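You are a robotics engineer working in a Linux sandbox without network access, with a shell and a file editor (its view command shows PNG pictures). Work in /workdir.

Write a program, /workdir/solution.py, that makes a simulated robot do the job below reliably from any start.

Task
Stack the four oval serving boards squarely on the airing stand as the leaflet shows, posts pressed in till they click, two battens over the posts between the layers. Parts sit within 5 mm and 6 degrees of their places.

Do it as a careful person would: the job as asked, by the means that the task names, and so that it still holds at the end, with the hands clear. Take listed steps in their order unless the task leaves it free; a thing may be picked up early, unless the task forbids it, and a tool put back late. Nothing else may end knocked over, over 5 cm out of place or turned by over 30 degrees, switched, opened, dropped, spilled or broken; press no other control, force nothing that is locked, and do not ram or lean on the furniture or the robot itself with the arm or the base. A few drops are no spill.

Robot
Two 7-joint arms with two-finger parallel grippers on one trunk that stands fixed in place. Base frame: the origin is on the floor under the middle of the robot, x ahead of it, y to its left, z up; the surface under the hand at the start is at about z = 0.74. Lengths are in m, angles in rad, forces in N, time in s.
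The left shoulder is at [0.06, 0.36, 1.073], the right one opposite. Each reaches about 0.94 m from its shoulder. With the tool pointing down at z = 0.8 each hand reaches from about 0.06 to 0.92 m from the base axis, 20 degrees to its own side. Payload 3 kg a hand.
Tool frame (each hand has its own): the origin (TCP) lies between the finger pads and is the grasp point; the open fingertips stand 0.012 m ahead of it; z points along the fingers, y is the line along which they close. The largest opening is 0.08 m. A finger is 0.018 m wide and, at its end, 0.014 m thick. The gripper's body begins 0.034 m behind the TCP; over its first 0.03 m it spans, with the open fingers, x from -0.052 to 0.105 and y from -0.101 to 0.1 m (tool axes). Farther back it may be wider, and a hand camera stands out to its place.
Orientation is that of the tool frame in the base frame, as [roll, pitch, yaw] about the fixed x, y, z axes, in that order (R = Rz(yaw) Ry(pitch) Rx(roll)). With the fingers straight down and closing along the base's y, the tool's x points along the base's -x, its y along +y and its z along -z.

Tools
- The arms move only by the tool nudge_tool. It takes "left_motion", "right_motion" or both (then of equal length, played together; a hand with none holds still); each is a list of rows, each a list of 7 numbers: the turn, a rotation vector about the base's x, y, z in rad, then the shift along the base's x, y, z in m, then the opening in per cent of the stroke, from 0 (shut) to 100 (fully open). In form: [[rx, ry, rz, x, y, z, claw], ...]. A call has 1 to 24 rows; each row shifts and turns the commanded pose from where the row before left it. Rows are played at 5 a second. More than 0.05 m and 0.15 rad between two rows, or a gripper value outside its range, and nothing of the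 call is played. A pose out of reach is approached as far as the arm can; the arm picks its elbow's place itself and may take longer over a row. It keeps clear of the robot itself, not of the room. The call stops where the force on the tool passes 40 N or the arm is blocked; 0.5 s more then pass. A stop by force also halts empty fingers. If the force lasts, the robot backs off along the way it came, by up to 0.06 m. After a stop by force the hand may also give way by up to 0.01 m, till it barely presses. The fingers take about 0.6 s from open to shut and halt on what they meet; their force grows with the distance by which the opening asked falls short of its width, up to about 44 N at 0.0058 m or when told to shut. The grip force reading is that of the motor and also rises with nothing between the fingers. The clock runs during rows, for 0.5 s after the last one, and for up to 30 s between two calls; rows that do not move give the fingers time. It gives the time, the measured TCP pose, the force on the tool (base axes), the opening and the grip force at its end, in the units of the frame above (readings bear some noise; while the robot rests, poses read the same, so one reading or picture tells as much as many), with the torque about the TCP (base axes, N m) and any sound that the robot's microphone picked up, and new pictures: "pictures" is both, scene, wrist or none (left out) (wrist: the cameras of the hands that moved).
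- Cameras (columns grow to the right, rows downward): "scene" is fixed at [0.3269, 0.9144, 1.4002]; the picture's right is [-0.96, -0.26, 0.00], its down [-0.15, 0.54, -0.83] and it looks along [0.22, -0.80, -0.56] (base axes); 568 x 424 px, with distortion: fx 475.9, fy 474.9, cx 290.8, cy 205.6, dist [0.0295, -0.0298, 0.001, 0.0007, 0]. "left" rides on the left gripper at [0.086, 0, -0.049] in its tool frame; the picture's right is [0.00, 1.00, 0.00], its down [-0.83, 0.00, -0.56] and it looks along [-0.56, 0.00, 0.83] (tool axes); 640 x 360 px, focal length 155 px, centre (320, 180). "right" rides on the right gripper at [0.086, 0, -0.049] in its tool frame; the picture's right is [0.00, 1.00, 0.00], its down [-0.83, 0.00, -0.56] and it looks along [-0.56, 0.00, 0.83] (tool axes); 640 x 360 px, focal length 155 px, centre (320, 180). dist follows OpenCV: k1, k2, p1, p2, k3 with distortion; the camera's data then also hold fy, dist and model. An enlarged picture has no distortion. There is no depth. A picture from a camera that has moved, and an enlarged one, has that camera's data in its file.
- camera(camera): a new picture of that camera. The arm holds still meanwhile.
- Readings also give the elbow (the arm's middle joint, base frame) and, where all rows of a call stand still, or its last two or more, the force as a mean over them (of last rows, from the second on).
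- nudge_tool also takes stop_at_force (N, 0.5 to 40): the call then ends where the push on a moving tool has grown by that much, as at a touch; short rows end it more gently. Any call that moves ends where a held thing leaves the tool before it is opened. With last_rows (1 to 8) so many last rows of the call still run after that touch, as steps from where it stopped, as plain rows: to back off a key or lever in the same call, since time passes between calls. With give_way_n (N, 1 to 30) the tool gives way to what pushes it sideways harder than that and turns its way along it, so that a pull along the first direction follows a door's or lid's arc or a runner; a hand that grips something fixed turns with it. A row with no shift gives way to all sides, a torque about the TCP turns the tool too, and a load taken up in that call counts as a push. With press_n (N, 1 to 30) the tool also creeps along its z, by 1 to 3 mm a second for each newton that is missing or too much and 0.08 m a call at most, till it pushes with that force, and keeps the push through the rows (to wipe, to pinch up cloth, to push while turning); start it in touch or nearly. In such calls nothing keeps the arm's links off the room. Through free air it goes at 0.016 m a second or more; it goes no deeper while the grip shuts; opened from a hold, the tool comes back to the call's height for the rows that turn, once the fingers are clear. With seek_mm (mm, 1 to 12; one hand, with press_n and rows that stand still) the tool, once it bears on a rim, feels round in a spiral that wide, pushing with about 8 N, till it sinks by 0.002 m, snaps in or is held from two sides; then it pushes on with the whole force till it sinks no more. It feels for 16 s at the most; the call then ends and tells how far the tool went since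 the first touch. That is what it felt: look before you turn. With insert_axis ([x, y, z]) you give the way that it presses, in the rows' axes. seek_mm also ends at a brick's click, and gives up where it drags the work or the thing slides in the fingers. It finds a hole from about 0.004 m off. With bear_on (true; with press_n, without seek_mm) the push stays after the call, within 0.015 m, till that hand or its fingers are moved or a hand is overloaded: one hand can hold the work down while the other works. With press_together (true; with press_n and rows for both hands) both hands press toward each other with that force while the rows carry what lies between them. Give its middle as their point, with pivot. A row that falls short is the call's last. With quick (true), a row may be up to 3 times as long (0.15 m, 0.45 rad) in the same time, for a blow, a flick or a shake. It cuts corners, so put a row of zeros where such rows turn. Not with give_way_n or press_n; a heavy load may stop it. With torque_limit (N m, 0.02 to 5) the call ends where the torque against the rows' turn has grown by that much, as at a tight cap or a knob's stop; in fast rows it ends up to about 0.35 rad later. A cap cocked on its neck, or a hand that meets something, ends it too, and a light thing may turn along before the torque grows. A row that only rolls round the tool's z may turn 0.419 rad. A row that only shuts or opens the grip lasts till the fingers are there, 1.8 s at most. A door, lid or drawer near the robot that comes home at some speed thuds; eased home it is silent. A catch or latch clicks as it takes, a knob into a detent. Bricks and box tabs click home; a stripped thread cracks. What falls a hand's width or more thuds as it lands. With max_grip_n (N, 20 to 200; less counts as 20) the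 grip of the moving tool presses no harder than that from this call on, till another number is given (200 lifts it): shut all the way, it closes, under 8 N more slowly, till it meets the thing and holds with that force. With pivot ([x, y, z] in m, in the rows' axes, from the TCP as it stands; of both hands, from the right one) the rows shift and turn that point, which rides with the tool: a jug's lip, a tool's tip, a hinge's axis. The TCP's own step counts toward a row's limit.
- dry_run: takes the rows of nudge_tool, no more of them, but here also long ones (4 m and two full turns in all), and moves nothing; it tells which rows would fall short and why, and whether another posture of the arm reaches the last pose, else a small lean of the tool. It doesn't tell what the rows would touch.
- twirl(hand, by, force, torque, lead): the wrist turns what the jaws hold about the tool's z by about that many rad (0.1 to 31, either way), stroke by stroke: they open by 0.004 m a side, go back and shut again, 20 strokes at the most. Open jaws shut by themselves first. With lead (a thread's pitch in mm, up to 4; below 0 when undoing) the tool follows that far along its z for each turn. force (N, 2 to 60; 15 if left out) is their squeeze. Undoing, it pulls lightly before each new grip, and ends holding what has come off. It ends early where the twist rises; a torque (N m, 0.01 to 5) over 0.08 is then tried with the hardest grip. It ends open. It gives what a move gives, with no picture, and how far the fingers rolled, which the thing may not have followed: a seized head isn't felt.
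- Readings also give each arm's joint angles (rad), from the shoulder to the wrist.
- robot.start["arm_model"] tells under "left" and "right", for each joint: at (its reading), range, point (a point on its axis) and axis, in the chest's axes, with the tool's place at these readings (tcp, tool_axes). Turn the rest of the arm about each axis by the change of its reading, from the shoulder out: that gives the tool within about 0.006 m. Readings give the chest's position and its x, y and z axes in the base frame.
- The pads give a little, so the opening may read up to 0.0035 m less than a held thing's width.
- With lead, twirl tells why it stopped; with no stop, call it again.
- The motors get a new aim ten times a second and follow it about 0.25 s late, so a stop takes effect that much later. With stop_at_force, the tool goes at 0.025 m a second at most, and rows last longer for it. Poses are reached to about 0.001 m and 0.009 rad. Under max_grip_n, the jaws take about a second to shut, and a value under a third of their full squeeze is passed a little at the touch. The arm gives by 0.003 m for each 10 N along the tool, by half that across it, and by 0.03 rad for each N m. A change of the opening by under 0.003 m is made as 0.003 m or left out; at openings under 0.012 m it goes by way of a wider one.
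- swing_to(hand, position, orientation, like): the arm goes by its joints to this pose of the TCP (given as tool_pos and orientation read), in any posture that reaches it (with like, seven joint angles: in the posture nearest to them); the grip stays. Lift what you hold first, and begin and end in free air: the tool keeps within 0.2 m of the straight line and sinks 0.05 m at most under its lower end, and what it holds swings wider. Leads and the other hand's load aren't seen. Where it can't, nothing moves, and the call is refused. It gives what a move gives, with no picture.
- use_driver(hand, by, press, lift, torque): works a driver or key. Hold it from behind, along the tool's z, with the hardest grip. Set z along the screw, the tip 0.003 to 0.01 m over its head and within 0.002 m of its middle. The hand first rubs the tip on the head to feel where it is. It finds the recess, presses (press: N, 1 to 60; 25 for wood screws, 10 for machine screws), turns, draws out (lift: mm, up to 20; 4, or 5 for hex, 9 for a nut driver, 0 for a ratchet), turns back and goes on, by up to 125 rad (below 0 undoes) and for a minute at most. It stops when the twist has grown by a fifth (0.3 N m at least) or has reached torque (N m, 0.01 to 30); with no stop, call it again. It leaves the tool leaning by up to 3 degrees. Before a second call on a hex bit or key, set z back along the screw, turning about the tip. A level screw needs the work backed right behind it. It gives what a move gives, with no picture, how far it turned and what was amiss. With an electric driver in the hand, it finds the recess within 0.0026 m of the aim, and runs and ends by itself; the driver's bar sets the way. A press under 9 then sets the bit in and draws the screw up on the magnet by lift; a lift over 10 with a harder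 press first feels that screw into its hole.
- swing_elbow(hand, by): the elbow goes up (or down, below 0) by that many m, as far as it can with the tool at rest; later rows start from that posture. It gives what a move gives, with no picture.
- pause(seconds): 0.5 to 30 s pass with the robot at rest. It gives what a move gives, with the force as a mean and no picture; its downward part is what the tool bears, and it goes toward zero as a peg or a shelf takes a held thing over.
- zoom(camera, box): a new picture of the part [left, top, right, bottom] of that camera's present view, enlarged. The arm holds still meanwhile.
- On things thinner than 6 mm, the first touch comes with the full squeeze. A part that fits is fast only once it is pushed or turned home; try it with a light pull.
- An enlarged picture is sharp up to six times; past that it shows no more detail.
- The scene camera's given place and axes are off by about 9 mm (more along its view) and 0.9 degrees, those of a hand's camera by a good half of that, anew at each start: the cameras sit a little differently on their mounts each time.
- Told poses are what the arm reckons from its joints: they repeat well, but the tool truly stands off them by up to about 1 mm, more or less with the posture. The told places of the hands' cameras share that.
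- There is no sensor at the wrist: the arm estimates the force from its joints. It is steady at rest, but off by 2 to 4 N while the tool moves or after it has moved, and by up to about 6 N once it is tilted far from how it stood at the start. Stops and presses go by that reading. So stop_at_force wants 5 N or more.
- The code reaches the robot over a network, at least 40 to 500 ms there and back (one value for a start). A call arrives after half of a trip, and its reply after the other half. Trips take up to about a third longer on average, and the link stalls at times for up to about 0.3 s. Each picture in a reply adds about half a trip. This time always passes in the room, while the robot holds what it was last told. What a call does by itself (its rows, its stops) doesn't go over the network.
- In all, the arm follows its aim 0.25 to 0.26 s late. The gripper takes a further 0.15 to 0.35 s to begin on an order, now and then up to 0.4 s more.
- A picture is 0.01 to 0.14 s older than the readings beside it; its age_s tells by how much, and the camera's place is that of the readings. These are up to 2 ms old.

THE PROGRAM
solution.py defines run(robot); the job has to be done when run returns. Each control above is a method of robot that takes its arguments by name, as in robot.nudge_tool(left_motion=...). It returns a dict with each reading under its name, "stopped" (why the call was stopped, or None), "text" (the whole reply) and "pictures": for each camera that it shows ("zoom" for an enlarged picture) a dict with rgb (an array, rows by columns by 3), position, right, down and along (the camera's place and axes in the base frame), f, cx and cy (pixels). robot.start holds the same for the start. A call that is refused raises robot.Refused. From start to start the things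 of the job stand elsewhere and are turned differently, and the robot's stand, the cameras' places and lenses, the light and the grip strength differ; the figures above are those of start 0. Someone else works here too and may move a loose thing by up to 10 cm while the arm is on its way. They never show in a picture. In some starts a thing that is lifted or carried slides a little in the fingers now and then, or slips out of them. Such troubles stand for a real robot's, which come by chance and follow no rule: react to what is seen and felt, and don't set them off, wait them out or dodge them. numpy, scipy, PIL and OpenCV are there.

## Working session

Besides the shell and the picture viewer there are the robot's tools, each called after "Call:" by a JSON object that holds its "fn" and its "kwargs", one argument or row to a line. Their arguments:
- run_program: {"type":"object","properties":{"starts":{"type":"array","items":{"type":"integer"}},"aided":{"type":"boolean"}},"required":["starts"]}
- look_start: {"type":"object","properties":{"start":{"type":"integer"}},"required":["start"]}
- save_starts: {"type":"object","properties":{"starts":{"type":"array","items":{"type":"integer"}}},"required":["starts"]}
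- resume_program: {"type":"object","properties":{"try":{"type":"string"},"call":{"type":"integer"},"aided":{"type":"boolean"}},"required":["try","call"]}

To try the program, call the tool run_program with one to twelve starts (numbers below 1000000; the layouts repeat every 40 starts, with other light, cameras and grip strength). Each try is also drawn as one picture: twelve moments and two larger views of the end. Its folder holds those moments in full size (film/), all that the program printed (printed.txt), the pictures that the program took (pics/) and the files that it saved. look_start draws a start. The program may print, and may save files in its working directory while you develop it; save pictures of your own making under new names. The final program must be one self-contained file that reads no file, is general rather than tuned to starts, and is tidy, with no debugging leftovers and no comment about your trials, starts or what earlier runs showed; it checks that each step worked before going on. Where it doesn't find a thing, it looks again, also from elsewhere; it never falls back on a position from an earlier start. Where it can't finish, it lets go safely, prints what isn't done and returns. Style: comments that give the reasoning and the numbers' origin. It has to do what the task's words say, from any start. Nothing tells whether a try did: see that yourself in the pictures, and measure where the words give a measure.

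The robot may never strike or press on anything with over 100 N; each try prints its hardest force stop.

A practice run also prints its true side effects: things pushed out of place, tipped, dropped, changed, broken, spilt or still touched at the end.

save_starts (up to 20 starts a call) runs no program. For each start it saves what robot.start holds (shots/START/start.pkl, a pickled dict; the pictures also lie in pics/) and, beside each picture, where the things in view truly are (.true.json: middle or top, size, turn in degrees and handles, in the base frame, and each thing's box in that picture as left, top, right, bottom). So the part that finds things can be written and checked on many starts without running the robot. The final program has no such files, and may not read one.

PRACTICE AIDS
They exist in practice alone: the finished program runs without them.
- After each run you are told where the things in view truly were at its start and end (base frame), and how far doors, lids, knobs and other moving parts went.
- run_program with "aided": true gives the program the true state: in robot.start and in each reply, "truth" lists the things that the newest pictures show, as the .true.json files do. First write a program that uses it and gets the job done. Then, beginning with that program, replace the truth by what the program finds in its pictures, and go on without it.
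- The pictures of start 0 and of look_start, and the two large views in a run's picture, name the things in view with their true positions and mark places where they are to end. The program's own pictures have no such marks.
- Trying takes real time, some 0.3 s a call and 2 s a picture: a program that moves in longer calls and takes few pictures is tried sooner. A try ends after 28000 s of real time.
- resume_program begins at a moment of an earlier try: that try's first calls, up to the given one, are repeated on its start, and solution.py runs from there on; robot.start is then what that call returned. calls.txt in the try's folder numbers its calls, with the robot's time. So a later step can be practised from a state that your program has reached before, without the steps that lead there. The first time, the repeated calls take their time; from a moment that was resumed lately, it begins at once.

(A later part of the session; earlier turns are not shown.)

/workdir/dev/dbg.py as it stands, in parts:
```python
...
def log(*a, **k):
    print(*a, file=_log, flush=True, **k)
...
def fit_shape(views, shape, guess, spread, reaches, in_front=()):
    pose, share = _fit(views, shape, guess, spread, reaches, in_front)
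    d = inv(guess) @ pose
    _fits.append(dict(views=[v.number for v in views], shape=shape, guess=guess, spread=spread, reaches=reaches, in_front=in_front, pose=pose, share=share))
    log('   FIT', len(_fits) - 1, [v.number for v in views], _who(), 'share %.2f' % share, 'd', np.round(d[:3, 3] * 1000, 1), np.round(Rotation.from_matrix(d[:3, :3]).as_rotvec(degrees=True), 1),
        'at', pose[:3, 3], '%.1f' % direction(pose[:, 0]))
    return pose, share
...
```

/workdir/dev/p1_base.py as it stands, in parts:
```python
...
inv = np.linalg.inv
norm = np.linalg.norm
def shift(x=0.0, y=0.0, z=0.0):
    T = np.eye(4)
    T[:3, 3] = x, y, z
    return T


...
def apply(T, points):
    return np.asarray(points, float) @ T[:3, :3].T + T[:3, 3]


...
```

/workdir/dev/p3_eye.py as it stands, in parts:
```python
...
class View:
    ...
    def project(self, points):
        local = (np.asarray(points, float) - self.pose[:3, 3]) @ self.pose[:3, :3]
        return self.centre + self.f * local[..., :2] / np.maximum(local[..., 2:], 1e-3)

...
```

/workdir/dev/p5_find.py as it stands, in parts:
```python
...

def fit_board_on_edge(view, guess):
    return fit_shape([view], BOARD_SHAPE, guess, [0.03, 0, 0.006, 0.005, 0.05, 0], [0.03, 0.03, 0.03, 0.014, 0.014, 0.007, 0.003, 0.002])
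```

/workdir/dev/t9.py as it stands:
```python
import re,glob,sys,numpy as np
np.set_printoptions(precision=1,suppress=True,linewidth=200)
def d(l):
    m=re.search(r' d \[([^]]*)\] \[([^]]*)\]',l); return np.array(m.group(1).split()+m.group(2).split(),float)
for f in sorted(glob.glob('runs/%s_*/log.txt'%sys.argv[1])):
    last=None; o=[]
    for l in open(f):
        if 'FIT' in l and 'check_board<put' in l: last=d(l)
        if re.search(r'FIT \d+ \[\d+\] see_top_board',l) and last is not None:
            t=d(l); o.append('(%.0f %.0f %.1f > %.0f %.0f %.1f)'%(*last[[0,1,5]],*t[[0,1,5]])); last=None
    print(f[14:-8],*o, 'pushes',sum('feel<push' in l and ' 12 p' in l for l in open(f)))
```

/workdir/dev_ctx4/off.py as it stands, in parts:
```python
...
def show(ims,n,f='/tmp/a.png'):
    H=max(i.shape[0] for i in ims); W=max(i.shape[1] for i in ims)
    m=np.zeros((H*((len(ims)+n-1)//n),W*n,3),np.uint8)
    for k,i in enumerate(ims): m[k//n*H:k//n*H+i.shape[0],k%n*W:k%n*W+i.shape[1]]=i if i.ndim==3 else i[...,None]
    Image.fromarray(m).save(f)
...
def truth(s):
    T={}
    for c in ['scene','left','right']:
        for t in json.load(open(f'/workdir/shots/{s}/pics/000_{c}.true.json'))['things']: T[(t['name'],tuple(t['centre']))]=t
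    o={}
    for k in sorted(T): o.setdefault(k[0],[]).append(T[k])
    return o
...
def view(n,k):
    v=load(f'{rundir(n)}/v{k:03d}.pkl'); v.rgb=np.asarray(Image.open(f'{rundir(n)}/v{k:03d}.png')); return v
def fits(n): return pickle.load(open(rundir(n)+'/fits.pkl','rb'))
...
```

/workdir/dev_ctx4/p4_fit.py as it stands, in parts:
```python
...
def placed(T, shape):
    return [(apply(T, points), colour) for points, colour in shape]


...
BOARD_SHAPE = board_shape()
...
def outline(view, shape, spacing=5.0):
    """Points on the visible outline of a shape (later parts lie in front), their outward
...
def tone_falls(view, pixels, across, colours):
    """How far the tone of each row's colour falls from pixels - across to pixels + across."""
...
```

View /tmp/a.png

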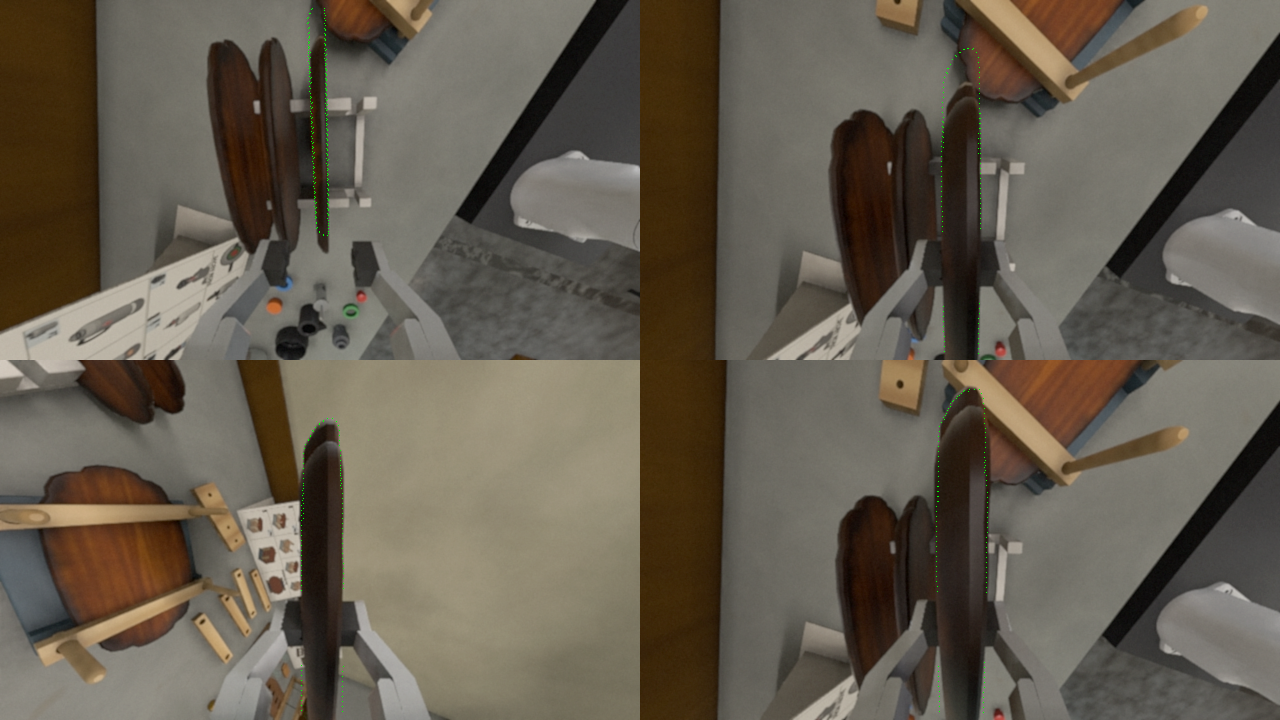

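```bash
cd /workdir; python3 - <<'E'
p='/workdir/dev/p5_find.py'; s=open(p).read()
i=s.index('def fit_board_on_edge')
s=s[:i]+'''def fit_board_on_edge(view, guess):
    """From above a board is a dark stripe, whose long sides tell little about where it ends. So the
    sides are fitted first, then the place along them is searched at which both ends show."""
    spread = [0.003, 0, 0.006, 0.005, 0.05, 0]
    pose, _ = fit_shape([view], BOARD_SHAPE, guess, spread, [0.02, 0.014, 0.007])

    def ends_show(T):
        points, normals, colours = outline(view, placed(T, BOARD_SHAPE) + view.fingers, spacing=1.0)
        way = view.project(points + 0.001 * T[:3, 0]) - view.project(points)
        facing, pixels = np.sum(normals * way, 1) / norm(way, axis=1), view.project(points)[:, None]
        return sum(np.clip(tone_falls(view, pixels[end], width * normals[end], colours[end]), -0.3, 0.3).mean()
                   for end in (facing > 0.7, facing < -0.7) for width in (2, 5) if end.any())

    pose = max((pose @ shift(x=x) for x in np.arange(-0.07, 0.07, 0.002)), key=ends_show)
    return fit_shape([view], BOARD_SHAPE, pose, [0.01, *spread[1:]], [0.007, 0.005, 0.003, 0.002])
'''
open(p,'w').write(s)
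E
cat > dev/t10.py <<'E'
exec(open('/workdir/dev/off.py').read())
rng=np.random.default_rng(0); E=[]
for run in sorted(glob.glob('runs/02[12]_*')):
    s=int(run.split('start')[1]); rn=run[6:8]+'.%d'%s; F=fits(rn); o=[]
    B=np.array([t['centre'] for t in truth(s)['oval serving board']])
    for l in open(run+'/log.txt'):
        if 'FIT' in l and 'fit_board_on_edge' in l:
            f=F[int(l.split()[1])]; v=view(rn,f['views'][0]); t=time.time()
            p,sh=fit_board_on_edge(v,f['pose']@shift(x=rng.uniform(-.04,.04),z=rng.uniform(-.008,.008)))
            b=B[norm(B-p[:3,3],axis=1).argmin()]
            e=apply(inv(p),b)*1000; e0=apply(inv(f['pose']),b)*1000; E.append((e[0],e0[0],e[2],e0[2],sh))
            if abs(e[0])>2.5 or abs(e[2])>2 or sh<.45: o.append('%s x %.1f (%.1f) z %.1f (%.1f) %.2f'%(l.split()[1],e[0],e0[0],e[2],e0[2],sh))
    if o: print(rn,*o,sep=' | ')
E=np.array(E); print(len(E),np.median(E,0),np.median(np.abs(E),0),time.time()-t)
E
python3 dev/t10.py; python3 dev/t9.py 022
```

```text
21.13 | 64 x 3.3 (-2.2) z 0.9 (1.1) 0.57 | 111 x 0.1 (0.3) z 2.5 (2.6) 0.77
21.15 | 99 x 1.1 (1.1) z 3.8 (3.9) 0.60 | 120 x 0.6 (0.6) z 4.6 (4.6) 0.72
21.28 | 72 x -2.6 (2.0) z 2.0 (2.0) 0.64 | 101 x -0.5 (1.2) z 2.1 (2.2) 0.66 | 131 x 0.5 (2.1) z 3.6 (3.7) 0.70
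21.3 | 129 x -7.8 (-8.0) z -1.0 (-0.9) 0.67 | 131 x -22.6 (-22.8) z -0.4 (-0.3) 0.67
21.6 | 40 x -3.4 (-5.3) z 3.3 (3.4) 0.66 | 76 x -1.2 (-2.1) z 3.9 (4.0) 0.68 | 105 x 3.1 (-0.8) z 6.2 (6.4) 0.78 | 126 x 14.5 (16.9) z 6.4 (6.5) 0.77
21.7 | 128 x -2.9 (-2.9) z 3.4 (3.4) 0.69
21.9 | 90 x -2.8 (4.2) z 1.0 (1.2) 0.54 | 117 x 2.7 (-0.2) z 2.6 (2.7) 0.67
22.14 | 94 x 0.6 (0.5) z 2.9 (3.0) 0.83 | 117 x -0.7 (-0.7) z 4.3 (4.4) 0.81
22.16 | 92 x -5.1 (-5.1) z 2.0 (2.1) 0.58
22.18 | 98 x -2.4 (-2.5) z 2.4 (2.5) 0.66 | 119 x 0.9 (-2.5) z 3.6 (3.7) 0.86
22.19 | 36 x 3.0 (0.8) z -0.0 (0.1) 0.62
22.20 | 105 x -10.7 (-4.5) z 4.4 (1.5) 0.24
22.21 | 38 x 2.4 (2.4) z 3.5 (3.5) 0.72 | 65 x 1.8 (1.8) z 4.7 (4.8) 0.74 | 94 x 1.4 (1.3) z 5.4 (5.6) 0.74 | 122 x -0.6 (-0.7) z 7.9 (7.9) 0.71
22.22 | 95 x 0.1 (0.2) z 2.7 (2.6) 0.64 | 116 x -0.5 (-0.6) z 2.2 (2.1) 0.86
22.24 | 67 x 1.6 (1.5) z 2.3 (2.5) 0.73 | 90 x -0.5 (-0.7) z 3.8 (3.9) 0.76 | 115 x -0.3 (-0.3) z 4.4 (4.5) 0.83
22.25 | 77 x 3.6 (-30.7) z -0.3 (-0.1) 0.69 | 80 x -58.1 (-59.4) z 1.6 (1.5) 0.52 | 82 x -60.0 (-71.3) z 1.1 (1.0) 0.45 | 84 x -80.4 (-82.2) z 2.9 (2.8) 0.54 | 85 x -74.3 (-74.3) z 3.0 (3.0) 0.50 | 87 x -75.1 (-75.1) z 2.9 (2.7) 0.52
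22.5 | 37 x 2.7 (2.7) z 0.2 (0.3) 0.65 | 64 x 3.0 (3.1) z 0.9 (1.1) 0.55
88 [0.5289 0.4449 1.3799 1.4696 0.6647] [1.1488 1.1506 1.3799 1.4696 0.6647] 0.08378791809082031
14 pushes 6
16 pushes 7
17 pushes 0
18 pushes 3
19 pushes 2
20 pushes 4
21 pushes 3
22 pushes 3
23 pushes 0
24 pushes 2
25 pushes 1
5 pushes 1
```

```bash
cd /workdir; ls; ls dev; wc -l dev/p*.py
```

```text
__pycache__
dev
dev_ctx3
dev_ctx4
pics
runs
shots
solution.py
start0
chain.py
dbg.py
e1.py
e2.py
e20.py
e21.py
e3.py
e4.py
e5.py
e6.py
e7.py
geo.py
lg.sh
lib0.py
mk.sh
mont.py
off.py
old
p1_base.py
p2_arm.py
p3_eye.py
p4_fit.py
p5_find.py
p6_stack.py
p7_job.py
plancheck.py
sf.py
t10.py
t6.py
t7.py
t8.py
t9.py
x0.py
  124 dev/p1_base.py
  204 dev/p2_arm.py
  140 dev/p3_eye.py
  162 dev/p4_fit.py
  186 dev/p5_find.py
   80 dev/p6_stack.py
  557 dev/p7_job.py
   34 dev/plancheck.py
 1487 total
```

```bash
cd /workdir; cat dev/p1_base.py dev/p2_arm.py
```

```text
"""Stack four serving boards on the airing stand: four posts, then boards with two battens between.

The left hand presses the posts in and lays the boards; either hand threads the battens. Things are
found in the hand cameras' pictures by fitting their known shapes, and looked at again just before
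they are touched, since they may have been moved or may have slid in the fingers.
"""
from functools import cached_property, partial
from itertools import combinations, count, permutations, product

import cv2
import numpy as np
from scipy.optimize import least_squares
from scipy.spatial.transform import Rotation

# ----------------------------------------------------------------------------
# Sizes of the kit in metres, measured in calibrated close-up pictures.
# Stand frame: origin on the table under its middle, x along the boards, y along the rails.
# ----------------------------------------------------------------------------
TABLE, TABLE_EDGE = 0.74, 0.3
RAIL_TOP = 0.042
HOLE_X, HOLE_Y = 0.085, 0.0865
CORNERS = np.array([[-1, -1], [1, -1], [-1, 1], [1, 1]]) * [HOLE_X, HOLE_Y]
SOCKET_D, BATTEN_HOLE_D = 0.0108, 0.0158
POST_R, POST_LEN, PEG_LEN = 0.007, 0.159, 0.015
POST_FOOT = TABLE + 0.007                               # the end of a post's peg in the holder
POST_TOP = TABLE + RAIL_TOP - PEG_LEN + POST_LEN        # the top of a post that has clicked home
BATTEN = np.array([0.208, 0.026, 0.020])
BOARD = np.array([0.320, 0.154, 0.018])
RACK_MIDDLE = TABLE + 0.092                             # the middle of a board on edge in the rack
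RACK_PITCH = 0.058
LAYERS = 4
UP = np.array([0.0, 0.0, 1.0])


def level(layer):
    """Height above the table of the underside of a layer's board (the lowest is layer 0)."""
    return RAIL_TOP + layer * (BOARD[2] + BATTEN[2])


class Trouble(Exception):
    """A step could not be done."""


class BadGrip(Trouble):
    """The part no longer lies in the fingers as it was taken; it has to be put back and taken anew."""


# ----------------------------------------------------------------------------
# Poses: 4 x 4 matrices. Angles given to these helpers are in degrees.
# ----------------------------------------------------------------------------
inv = np.linalg.inv
norm = np.linalg.norm


def shift(x=0.0, y=0.0, z=0.0):
    T = np.eye(4)
    T[:3, 3] = x, y, z
    return T


def turn(axis, degrees):
    T = np.eye(4)
    T[:3, :3] = Rotation.from_euler(axis, degrees, degrees=True).as_matrix()
    return T


def flat(x, y, yaw, z=TABLE):
    """The pose of a thing that lies level."""
    return shift(x, y, z) @ turn("z", yaw)


def twist(v):
    """A pose from three shifts and a rotation vector."""
    T = shift(*v[:3])
    T[:3, :3] = Rotation.from_rotvec(v[3:6]).as_matrix()
    return T


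def apply(T, points):
    return np.asarray(points, float) @ T[:3, :3].T + T[:3, 3]


def direction(v):
    return np.degrees(np.arctan2(v[1], v[0]))


def wrap(angle, period=360.0):
    return (angle + period / 2) % period - period / 2


def between(A, B):
    """Rotation vector and shift, in base axes, that lead from pose A to pose B."""
    return Rotation.from_matrix(B[:3, :3] @ A[:3, :3].T).as_rotvec(), B[:3, 3] - A[:3, 3]


def apart(A, B):
    return norm(B[:3, 3] - A[:3, 3])


def at_height(T, z):
    return shift(z=z - T[2, 3]) @ T


def swivel(T, degrees):
    """The pose, turned about the vertical through its origin."""
    return shift(*T[:3, 3]) @ turn("z", degrees) @ shift(*-T[:3, 3]) @ T


def hand_down(point, heading=0.0, lean=0.0):
    """Fingers down. At heading 0 the camera is on the robot's side and the jaws close along y.
    A positive lean (about the closing line) lowers the camera and points the fingers away from it."""
    return shift(*point) @ turn("z", heading) @ np.diag([-1.0, 1, -1, 1]) @ turn("y", -lean)


def heading_of(T):
    return direction(T[:2, 1]) - 90


def box(x, y, z):
    return np.array([[a, b, c] for a in x for b in y for c in z], float)


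def around(point, radius, below=0.0, above=0.0):
    return np.asarray(point) + box((-radius, radius), (-radius, radius), (-below, above))


# ----------------------------------------------------------------------------
# The arms
# ----------------------------------------------------------------------------
STROKE = 0.08
CRUISE = 0.99       # an empty hand, or one with a batten, passes 4 cm over the posts
HIGH = 1.09         # a post or a board hangs 0.14 m under the grasp point


class Arm:
    """One arm with its gripper. Rows are relative to the commanded pose, so that is tracked as aim."""

    def __init__(self, robot, side, readings):
        self.robot, self.side, self.readings = robot, side, readings
        self.sign = 1 if side == "left" else -1
        self.shoulder = np.array([0.06, 0.36 * self.sign, 1.073])
        self.aim = self.pose
        self.gap = min(self.opening, STROKE)
        self.heard = ""

    @property
    def pose(self):
        T = shift(*self.readings[self.side + "_tool_pos"])
        T[:3, :3] = Rotation.from_euler("xyz", self.readings[self.side + "_orientation"]).as_matrix()
        return T

    @property
    def opening(self):
        return self.readings[self.side + "_opening"]

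    @property
    def joints(self):
        return list(self.readings[self.side + "_joint angles"])

    def holds(self, width):
        """The pads give, so the opening may read up to 3.5 mm under a held thing's width."""
        return width - 0.004 < self.opening < width + 0.003

    # What the arm can reach

    def bearing(self, point):
        return direction(np.asarray(point)[:2] - self.shoulder[:2])

    def slack(self, T):
        """How far the arm is from being stretched. From the arm's model: the last joint lies 0.21 m
        behind the grasp point and 0.088 m beside the wrist, which gets 0.719 m from the shoulder."""
        way = T[:3, 3] - 0.21 * T[:3, 2] - self.shoulder
        along = way @ T[:3, 2]
        return 0.719 - np.hypot(along, norm(way - along * T[:3, 2]) - 0.088)

    def roll(self, T):
        """About the last joint's angle for a hand that points down; it runs from -209 to 119 degrees."""
        return wrap(self.sign * (heading_of(T) - self.bearing(T[:3, 3])) + 45) - 45

    def can_take(self, *poses):
        return all(self.slack(T) > 0.004 and -196 < self.roll(T) < 108 for T in poses)

    def within_reach(self, T):
        """The pose, drawn level toward the shoulder if it is too far."""
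        inward = np.append(self.shoulder[:2] - T[:2, 3], 0)
        for _ in range(60):
            if self.slack(T) < 0.004:
                T = shift(*0.004 * inward / norm(inward)) @ T
        return T

    # Moving

    def play(self, rows, **options):
        try:
            reply = self.robot.nudge_tool(**{self.side + "_motion": rows}, **options)
        except self.robot.Refused:
            raise Trouble(f"the {self.side} arm refuses a move") from None
        self.readings.update(reply)
        self.heard += " ".join(line for line in reply["text"].splitlines() if line.startswith("heard"))
        return reply

    def rows(self, goals, step, gaps=None):
        """Rows along straight lines through the goals; a row turns 3 rad for each metre it may go."""
        rows, last, gap = [], self.aim, self.gap
        for k, goal in enumerate(goals):
            spin, way = between(last, goal)
            parts = int(max(1, np.ceil(max(norm(way), norm(spin) / 3) / step)))
            new_gap = gap if gaps is None else gaps[k]
            for width in np.linspace(gap, new_gap, parts + 1)[1:]:
                rows.append([float(v) for v in (*spin / parts, *way / parts, np.clip(100 * width / STROKE, 0, 100))])
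            last, gap = goal, new_gap
        return rows

    def run(self, goals, step, gaps=None, **options):
        """Go through the goals; tells whether the arm got to the end."""
        rows = self.rows(goals, step, gaps)
        for first in range(0, len(rows), 24):
            part = rows[first:first + 24]
            reply = self.play(part, **options)
            self.gap = part[-1][6] * STROKE / 100
            if reply["stopped"] or "out of reach" in reply["text"]:
                self.aim = self.pose
                return False
        self.aim = goals[-1]
        return True

    def move(self, *goals, step=0.04, gaps=None):
        """A move through free air, where the force reads under 10 N even with a board in the hand. The
        arm settles within 3 mm of its aim; more means that a stop has reset the aim, and is made up."""
        for _ in range(3):
            if not self.run(goals, step, gaps) or norm(self.readings[self.side + "_ft_force"]) > 14:
                raise Trouble(f"the {self.side} arm was stopped on its way")
            spin, way = between(self.pose, self.aim)
            if norm(way) < 0.0035 and norm(spin) < 0.02:
                return
            goals, gaps, self.aim = goals[-1:], None, self.pose

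    def feel(self, goal, force=7, step=0.002):
        """Move slowly till something is in the way; returns the distance left. The force reading
        wanders by 2 to 4 N in motion, so a stop counts only when a fresh start gains nothing."""
        left = apart(self.pose, goal)
        while not self.run([goal], step, stop_at_force=force):
            before, left = left, apart(self.pose, goal)
            if left < 0.002 or before - left < 0.002:
                return left
        return 0.0

    def trim(self, local, target):
        """Bring a point of the tool frame over a target. The joints move in steps of about 1 mm at
        the tool, so the corrections are damped and half a millimetre has to do."""
        for gain in (1.0, 0.7, 0.5, 0.4):
            miss = target - apply(self.pose, local)
            if norm(miss[:2]) < 0.0005 and abs(miss[2]) < 0.0012:
                return
            self.move(shift(*gain * miss) @ self.aim)

    def grip(self, gap):
        self.gap = gap
        self.play([[0.0] * 6 + [100 * gap / STROKE]] * 2)

    def route(self, goal, height):
        """Waypoints up to a height and across to over the goal, the hand turning the way its joint allows."""
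        first, last = (self.within_reach(at_height(T, max(height, T[2, 3]))) for T in (self.aim, goal))
        by = self.sign * (self.roll(last) - self.roll(first)) + self.bearing(last[:3, 3]) - self.bearing(first[:3, 3])
        if abs(by) < 120:
            return [first, last]
        middle = turn("z", by / 2) @ first
        middle[:3, 3] = (first[:3, 3] + last[:3, 3]) / 2
        return [first, self.within_reach(middle), last]

    def travel(self, goal, height=CRUISE, gap=None, step=0.045):
        if abs(self.joints[2]) > 1.5:       # the shoulder's joints wind up against each other over many moves
            self.park()
        way = self.route(goal, height) + [goal]
        self.move(*way, step=step, gaps=None if gap is None else [self.gap] + [gap] * (len(way) - 1))

    def rise(self, height):
        self.move(self.within_reach(at_height(self.aim, max(height, self.aim[2, 3]))))

    def swing(self, goal, posture):
        """Go by the joints, to the posture nearest the given one; tells whether the arm found a way."""
        try:
            reply = self.robot.swing_to(hand=self.side, position=goal[:3, 3].tolist(), like=posture,
                                        orientation=Rotation.from_matrix(goal[:3, :3]).as_euler("xyz").tolist())
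        except self.robot.Refused:
            return False
        self.readings.update(reply)
        self.aim = self.pose if reply["stopped"] else goal
        if reply["stopped"]:
            raise Trouble(f"the {self.side} arm was stopped in a swing")
        return True

    def park(self):
        """Near its own shoulder, clear of all that the other arm does. This also brings the elbow
        back up, which wanders inward over many straight moves."""
        goal = hand_down([0.38, 0.48 * self.sign, 1.12])
        if apart(self.aim, goal) > 0.01:
            if self.aim[2, 3] < CRUISE - 0.005:
                self.move(at_height(self.aim, CRUISE))
            self.rise(HIGH)
            if not self.swing(goal, [-0.3, -0.7, 0, 2.6, 0, 1.3, -0.3]):
                self.move(*self.route(goal, HIGH))


def hand_points(gap):
    """Points on the outside of the hand, in the tool frame, as far as it comes near things."""
    fingers = [box((-0.009, 0, 0.009), s * (gap / 2 + np.array(y)), z) for s in (-1, 1)
               for y, z in (((0, 0.014), (0.012, -0.011)), ((0.026,), (-0.025,)))]
    body = box((-0.03, 0, 0.029), np.linspace(-0.1, 0.1, 21), (-0.034, -0.06, -0.09))
    lump = box((-0.04, -0.052), (-0.0175, 0, 0.0175), (-0.046, -0.086))
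    stalk = [box((x,), (-0.008, 0, 0.008), (z,)) for x, z in np.linspace((0.03, -0.09), (0.094, -0.048), 17)]
    camera = [box((x,), (-0.016, 0, 0.016), (z,)) for x, z in ((0.094, -0.048), (0.103, -0.06), (0.112, -0.073))]
    wrist = [ring(r, z) for r, z in ((0.045, -0.107), (0.048, -0.15), (0.065, -0.2), (0.065, -0.26))]
    return np.vstack([*fingers, body, lump, *stalk, *camera, *wrist])


def ring(radius, z):
    angles = np.linspace(0, 2 * np.pi, 24, endpoint=False)
    return np.column_stack([radius * np.cos(angles), radius * np.sin(angles), np.full(24, z)])


def clearance(points, obstacles):
    """The least distance from points to obstacles: (level pose, half length, half width, top)."""
    least = 1.0
    for pose, half_x, half_y, top in obstacles:
        beyond = np.column_stack([np.abs(apply(inv(pose), points)[:, :2]) - [half_x, half_y], points[:, 2] - top])
        least = min(least, (norm(np.maximum(beyond, 0), axis=1) + np.minimum(beyond.max(1), 0)).min())
    return least
```

```bash
cd /workdir; cat dev/p3_eye.py dev/p4_fit.py
```

```text
# ----------------------------------------------------------------------------
# The hand cameras
# ----------------------------------------------------------------------------
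def camera_pose(picture):
    T = shift(*picture["position"])
    T[:3, :3] = Rotation.from_matrix(np.column_stack([picture[k] for k in ("right", "down", "along")])).as_matrix()
    return T


class View:
    """A picture with its pinhole camera; pixel k has its middle at coordinate k."""

    def __init__(self, picture, eye):
        self.rgb = np.asarray(picture["rgb"])
        self.f = picture["f"]
        self.centre = np.array([picture["cx"], picture["cy"]]) - 0.5
        self.told = camera_pose(picture)
        self.pose = self.told @ twist(eye.mount_error)
        self.tool = self.told @ inv(eye.mount)
        self.fingers = placed(self.tool, finger_shape(eye.arm.opening))
        self.grey = eye.grey

    def project(self, points):
        local = (np.asarray(points, float) - self.pose[:3, 3]) @ self.pose[:3, :3]
        return self.centre + self.f * local[..., :2] / np.maximum(local[..., 2:], 1e-3)

    def depth(self, points):
        return (points - self.pose[:3, 3]) @ self.pose[:3, 2]

    def sample(self, image, points, outside=0):
        """Values of an image at points in space (a 2-D array of them)."""
        return cv2.remap(image, self.project(points).astype(np.float32), None, cv2.INTER_LINEAR, borderValue=outside)

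    @cached_property
    def balanced(self):
        """The picture in units of the table's grey, which takes out brightness and colour cast."""
        return cv2.GaussianBlur(self.rgb.astype(np.float32), (0, 0), 0.7) / self.grey

    @cached_property
    def tones(self):
        """For each colour of the kit an image that is higher on it than on what lies round it."""
        r, g, b = cv2.split(self.balanced)
        redder = np.maximum(0.68 * r - g, 0)        # than pale wood, as the boards are
        pale = r + 0.5 * g - 1.5 * b - 4 * redder
        return {"pale": pale, "blue": 2.5 * (b - r), "dark": 0.6 * r - g - 0.6 * b,
                "peg": np.maximum(pale, 0)}         # blind to the edge between a black socket and its blue rail


def level_grid(frame, half_x, half_y, cell):
    """Points on the xy plane of a frame, rows along its y and columns along its x."""
    x, y = np.meshgrid(np.arange(-half_x, half_x + cell / 2, cell), np.arange(-half_y, half_y + cell / 2, cell))
    return apply(frame, np.stack([x, y, 0 * x], -1))


class Eye:
    """The camera of one hand, with what has been learnt about its mount and its colours."""

    def __init__(self, arm, picture):
        self.arm = arm
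        self.mount = inv(arm.pose) @ camera_pose(picture)
        self.mount_error = np.zeros(6)
        self.grey = np.ones(3, np.float32)
        self.f, self.centre = picture["f"], np.array([picture["cx"], picture["cy"]])
        self.size = np.array(np.shape(picture["rgb"])[1::-1])

    def look(self, points=None):
        """A picture; enlarged on the given points, if any."""
        robot, side = self.arm.robot, self.arm.side
        if points is not None:
            local = apply(inv(self.arm.pose @ self.mount @ twist(self.mount_error)), np.reshape(points, (-1, 3)))
            pixels = np.clip(self.centre + self.f * local[:, :2] / np.maximum(local[:, 2:], 0.01), 0, self.size)
            low, high = pixels.min(0), pixels.max(0)
            part = max(((high - low) / self.size).max(), 1 / 6)      # six times is the sharpest
            if part < 0.9:
                corner = np.clip((low + high - part * self.size) / 2, 0, (1 - part) * self.size)
                area = [float(v) for v in (*corner, *(corner + part * self.size - 1e-6))]
                return View(robot.zoom(camera=side, box=area)["pictures"]["zoom"], self)
        return View(robot.camera(camera=side)["pictures"][side], self)

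    def aimed(self, target, heading, lean, distance):
        """The hand's pose that has the target 15 degrees above the picture's middle, clear of the
        fingers. The camera looks 34 degrees off the fingers, so a lean of -19 looks straight down."""
        T = hand_down([0, 0, 0], heading, lean)
        camera = T @ self.mount @ turn("x", 15)
        return shift(*(target - camera[:3, 3] - distance * camera[:3, 2])) @ T

    def go_over(self, target, height):
        """Bring the camera over a target, looking straight down, with whatever heading reaches best."""
        poses = [self.aimed(target, self.arm.bearing(target) + self.arm.sign * by, -19, height) for by in (70, 0, -70, -150)]
        self.arm.travel(self.arm.within_reach(next((T for T in poses if self.arm.can_take(T)), poses[-1])))

    def learn_grey(self, view):
        """The table's colour is the median of the near-neutral colours on the work area."""
        area = level_grid(flat(0.56, view.pose[1, 3], 0), 0.24, 0.4, 0.005)
        values = view.sample(view.rgb.astype(np.float32), area).reshape(-1, 3)
        values = values[(values.min(1) > 20) & (values.max(1) < 1.4 * values.min(1))]
        if len(values):
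            self.grey = view.grey = np.median(values, 0).astype(np.float32)

    def calibrate(self, things, holes, kind):
        """Learn how the camera sits on its mount (it is off by about 5 mm and 0.5 degrees). Seen from all
        sides, the holes of some things have to come out at the same places and as far apart as they are."""
        target = np.mean([apply(pose, holes) for pose in things[:4]], (0, 1))
        sightings = []
        for by, lean in ((80, 0), (80, 30), (0, 30), (0, 5), (-80, 0), (-80, 30)):
            pose = self.aimed(target, self.arm.bearing(target) + self.arm.sign * by, lean, 0.28 + lean / 500)
            if self.arm.can_take(pose):
                self.arm.travel(pose)
                view = self.look(around(target, 0.11))
                seen = np.reshape(round_holes(view, *kind), (-1, 3))
                sightings.append((view.told, apply(inv(view.pose), seen)))
        error, agreeing = fit_mount(sightings, things, holes, self.mount_error)
        if agreeing < 14:
            raise Trouble(f"the {self.arm.side} camera sees too few holes to be calibrated on")
        self.mount_error = error


def fit_mount(sightings, things, holes, start):
    """The mount error that fits the sightings (told camera pose, rays to holes), and how many rays agree
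    with it. The things' places are fitted too, and the arm's error of about 0.7 mm in each view."""
    height = apply(things[0], holes)[0, 2]
    spread = np.r_[[0.006] * 3, [0.007] * 3, [0.02, 0.02, 0.1] * len(things), [0.0007] * 3 * len(sightings)]

    def misses(p):
        moves, slips = np.split(p[6:].reshape(-1, 3), [len(things)])
        model = np.vstack([apply(pose @ twist([x, y, 0, 0, 0, yaw]), holes) for pose, (x, y, yaw) in zip(things, moves)])
        seen = [np.zeros((0, 3))]
        for (told, rays), slip in zip(sightings, slips):
            camera = shift(*slip) @ told @ twist(p[:6])
            way = rays @ camera[:3, :3].T
            seen.append(camera[:3, 3] + way * (height - camera[2, 3]) / way[:, 2:])
        return (np.vstack(seen)[:, None] - model)[..., :2]

    p = np.r_[start, np.zeros(len(spread) - 6)]
    for near, tolerance in ((0.022, 0.001), (0.004, 0.0003)):
        pairs = norm(misses(p), axis=2) < near
        p = least_squares(lambda q: np.r_[misses(q)[pairs].ravel() / tolerance, q / spread], p, loss="soft_l1", x_scale=1e-3).x
    return p[:6], np.sum(norm(misses(p), axis=2) < 0.0007)


# ----------------------------------------------------------------------------
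# Shapes, as lists of (convex point set, colour), and fitting their outlines to pictures
# ----------------------------------------------------------------------------
def placed(T, shape):
    return [(apply(T, points), colour) for points, colour in shape]


def hiders(shape):
    return [(points, None) for points, _ in shape]


def board_shape():
    """Origin in its middle, z toward the large face. Three lobes each way; the underside is undercut."""
    lobes = [[(0, 77), (35, 76.4), (70, 74), (100, 68.8), (112, 61.4)],
             [(112, 61.4), (122, 60.2), (136.4, 53.4), (143.6, 42.4), (146.4, 30)],
             [(146.4, 30), (154, 25.6), (159, 14), (160, 0)]]
    profile = [(2, 9), (0, 7), (0, 2.5), (4, -4), (11, -9)]     # inset and height, mm
    return [(np.array([[sx * x * (1 - inset / 160), sy * y * (1 - inset / 77), z] for x, y in lobe
                       for inset, z in profile for sx in (-1, 1) for sy in (-1, 1)]) / 1000, "dark")
            for lobe in lobes]


def post_shape(start):
    """The part of a post from this far above the end of its peg, where its origin is."""
    return [(np.vstack([ring(POST_R, start), ring(POST_R, POST_LEN - 0.01), ring(0.0035, POST_LEN)]), "pale")]


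POST_SHAPE = [(np.vstack([ring(0.005, 0), ring(0.005, PEG_LEN)]), "peg"), (post_shape(PEG_LEN)[0][0], "peg")]
BOARD_SHAPE = board_shape()
BATTEN_SHAPE = [(box(*np.outer(BATTEN, (-0.5, 0.5))), "pale")]
STAND_SHAPE = [(box((-0.11, 0.11), (-0.105, 0.105), (0, 0.02)), "blue"),
               (box((-0.1, -0.07), (-0.105, 0.105), (0.02, RAIL_TOP)), "blue"),
               (box((0.07, 0.1), (-0.105, 0.105), (0.02, RAIL_TOP)), "blue")]


def finger_shape(opening):
    """The fingers and the palm in the tool frame, as things that hide others."""
    shape = [(box((-0.03, 0.028), (-0.1, 0.1), (-0.036, -0.04)), None)]
    for s in (-1, 1):
        a = s * opening / 2
        shape.append((box((-0.011, 0.011), (a - s * 0.002, a + s * 0.016), (-0.011, 0.013)), None))
        shape.append((np.vstack([box((-0.012, 0.012), (a + s * 0.005, a + s * 0.017), (-0.008,)),
                                 box((-0.013, 0.013), (a + s * 0.008, a + s * 0.028), (-0.024, -0.036))]), None))
    return shape


def outline(view, shape, spacing=5.0):
    """Points on the visible outline of a shape (later parts lie in front), their outward
    directions in the picture, and their colours. Parts of colour None only hide others."""
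    height, width = view.rgb.shape[:2]
    labels = np.full((height, width), -1, np.int32)
    points, normals, owners = [np.zeros((0, 3))], [np.zeros((0, 2))], [np.zeros(0, int)]
    for index, (corners, colour) in enumerate(shape):
        corners = corners[view.depth(corners) > 0.008]
        if len(corners) < 4:
            continue
        pixels, depth = view.project(corners), view.depth(corners)
        hull = cv2.convexHull(pixels.astype(np.float32), returnPoints=False)[:, 0]
        cv2.fillConvexPoly(labels, np.round(pixels[hull] * 8).astype(np.int32), index, shift=3)
        if colour is None:
            continue
        a, b = hull, np.roll(hull, -1)
        sides = pixels[b] - pixels[a]
        ends = np.cumsum(norm(sides, axis=1))
        along = np.arange(spacing / 2, ends[-1], spacing)
        k = np.searchsorted(ends, along)
        length = norm(sides[k], axis=1)
        part = 1 - (ends[k] - along) / length
        part = part * depth[a[k]] / (part * depth[a[k]] + (1 - part) * depth[b[k]])     # undo the perspective
        points.append(corners[a[k]] + part[:, None] * (corners[b[k]] - corners[a[k]]))
        normals.append(sides[k][:, ::-1] * [1, -1] / length[:, None])
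        owners.append(np.full(len(k), index))
    points, normals, owners = np.vstack(points), np.vstack(normals), np.concatenate(owners)
    pixels = view.project(points)
    inside = np.all((pixels > 5) & (pixels < [width - 6, height - 6]), axis=1)
    points, normals, owners, pixels = points[inside], normals[inside], owners[inside], pixels[inside]
    colours = np.array([str(colour) for _, colour in shape] + [""])
    inner, outer = (labels[tuple(np.round(pixels + d * normals).astype(int).T[::-1])] for d in (-2, 2.5))
    seen = (colours[inner] == colours[owners]) & (colours[outer] != colours[owners]) & (outer < owners)
    return points[seen], normals[seen], colours[owners[seen]]


def tone_falls(view, pixels, across, colours):
    """How far the tone of each row's colour falls from pixels - across to pixels + across."""
    fall = np.zeros(pixels.shape[:2], np.float32)
    for colour in set(colours):
        mine = colours == colour
        inner, outer = (cv2.remap(view.tones[colour], (pixels[mine] + s * across[mine, None]).astype(np.float32), None,
                                  cv2.INTER_LINEAR, borderMode=cv2.BORDER_REPLICATE) for s in (-1, 1))
        fall[mine] = inner - outer
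    return fall


def edges_near(view, points, normals, colours, reach):
    """For each outline point: the offset in pixels of the best edge within reach (m), and its strength."""
    span = np.maximum(2.0, reach * view.f / view.depth(points))[:, None]
    steps = np.linspace(-1, 1, 41)
    offsets = span * steps
    pixels = view.project(points)[:, None] + offsets[..., None] * normals[:, None]
    fall = tone_falls(view, pixels, np.maximum(1.0, span / 20) * normals, colours)
    best = (np.minimum(fall, 0.25) * (1 - 0.4 * steps ** 2) + 0.1 * fall).argmax(1)
    near = np.abs(offsets - offsets[np.arange(len(best)), best, None]) <= np.maximum(2.0, span / 10)
    peak = (fall * near).max(1)
    weight = (np.maximum(fall - 0.7 * peak[:, None], 0) + 1e-12) * near
    return (weight * offsets).sum(1) / weight.sum(1), peak


def fit_shape(views, shape, guess, spread, reaches, in_front=()):
    """Fit a shape's outline to the edges in the views, searched within each of the reaches (m) in
    turn. spread tells how far its pose may be off the guess: three shifts (m) and three turns (rad)
    in its own axes. Returns the pose and the share of the outline that lies on an edge."""
    spread = np.array(spread, float)
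    free = np.diag(spread)[spread > 0]
    p, share = np.zeros(len(free)), 0.0
    for reach in reaches:
        T, matches, total = guess @ twist(p @ free), [], 0
        for view in views:
            points, normals, colours = outline(view, placed(T, shape) + hiders(in_front) + view.fingers)
            if len(points) == 0:
                continue
            offsets, strength = edges_near(view, points, normals, colours, reach)
            total += len(points)
            points, normals, offsets = (values[strength > 0.05] for values in (points, normals, offsets))
            matches.append((view, apply(inv(T), points), normals * view.depth(points)[:, None] / view.f,
                            view.project(points) + offsets[:, None] * normals))
        if sum(len(match[1]) for match in matches) < 10:
            return guess, 0.0

        def misses(q):
            pose = guess @ twist(q @ free)
            return np.concatenate([np.sum((view.project(apply(pose, local)) - seen) * across, 1)
                                   for view, local, across, seen in matches])

        # Reweighted least squares: edges that belong to other things lose their say. Neighbouring
        # points err alike, so the whole outline counts as 30 measurements.
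        tolerance = reach / 4
        for _ in range(4):
            miss = misses(p)
            weight = 1 / (1 + (miss / tolerance) ** 2) / tolerance ** 2 * 30 / len(miss)
            J = np.column_stack([(misses(p + 1e-3 * d) - miss) / 1e-3 for d in np.eye(len(p))])
            p = p - np.linalg.solve(J.T @ (weight[:, None] * J) + np.eye(len(p)), J.T @ (weight * miss) + p)
        share = np.sum(np.abs(misses(p)) < max(2 * tolerance, 0.0006)) / total
    return guess @ twist(p @ free), share


def search_shape(view, shape, guess):
    """The level pose within 12 cm and 40 degrees of the guess where the outline shows best."""
    points, normals, colours = outline(view, placed(guess, shape) + view.fingers, spacing=12.0)
    if len(points) == 0:
        return guess
    local, across = apply(inv(guess), points), normals * 0.004 * view.f / view.depth(points)[:, None]
    shifts = level_grid(np.eye(4), 0.12, 0.12, 0.004).reshape(-1, 3)
    best, most = guess, 0.0
    for yaw in np.arange(-40, 41, 2.5):
        T = guess @ turn("z", yaw)
        falls = tone_falls(view, view.project(apply(T, local)[:, None] + shifts), across, colours)
        scores = np.clip(falls, -0.2, 0.2).mean(0)
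        if scores.max() > most:
            best, most = shift(*shifts[scores.argmax()]) @ T, scores.max()
    return best
```

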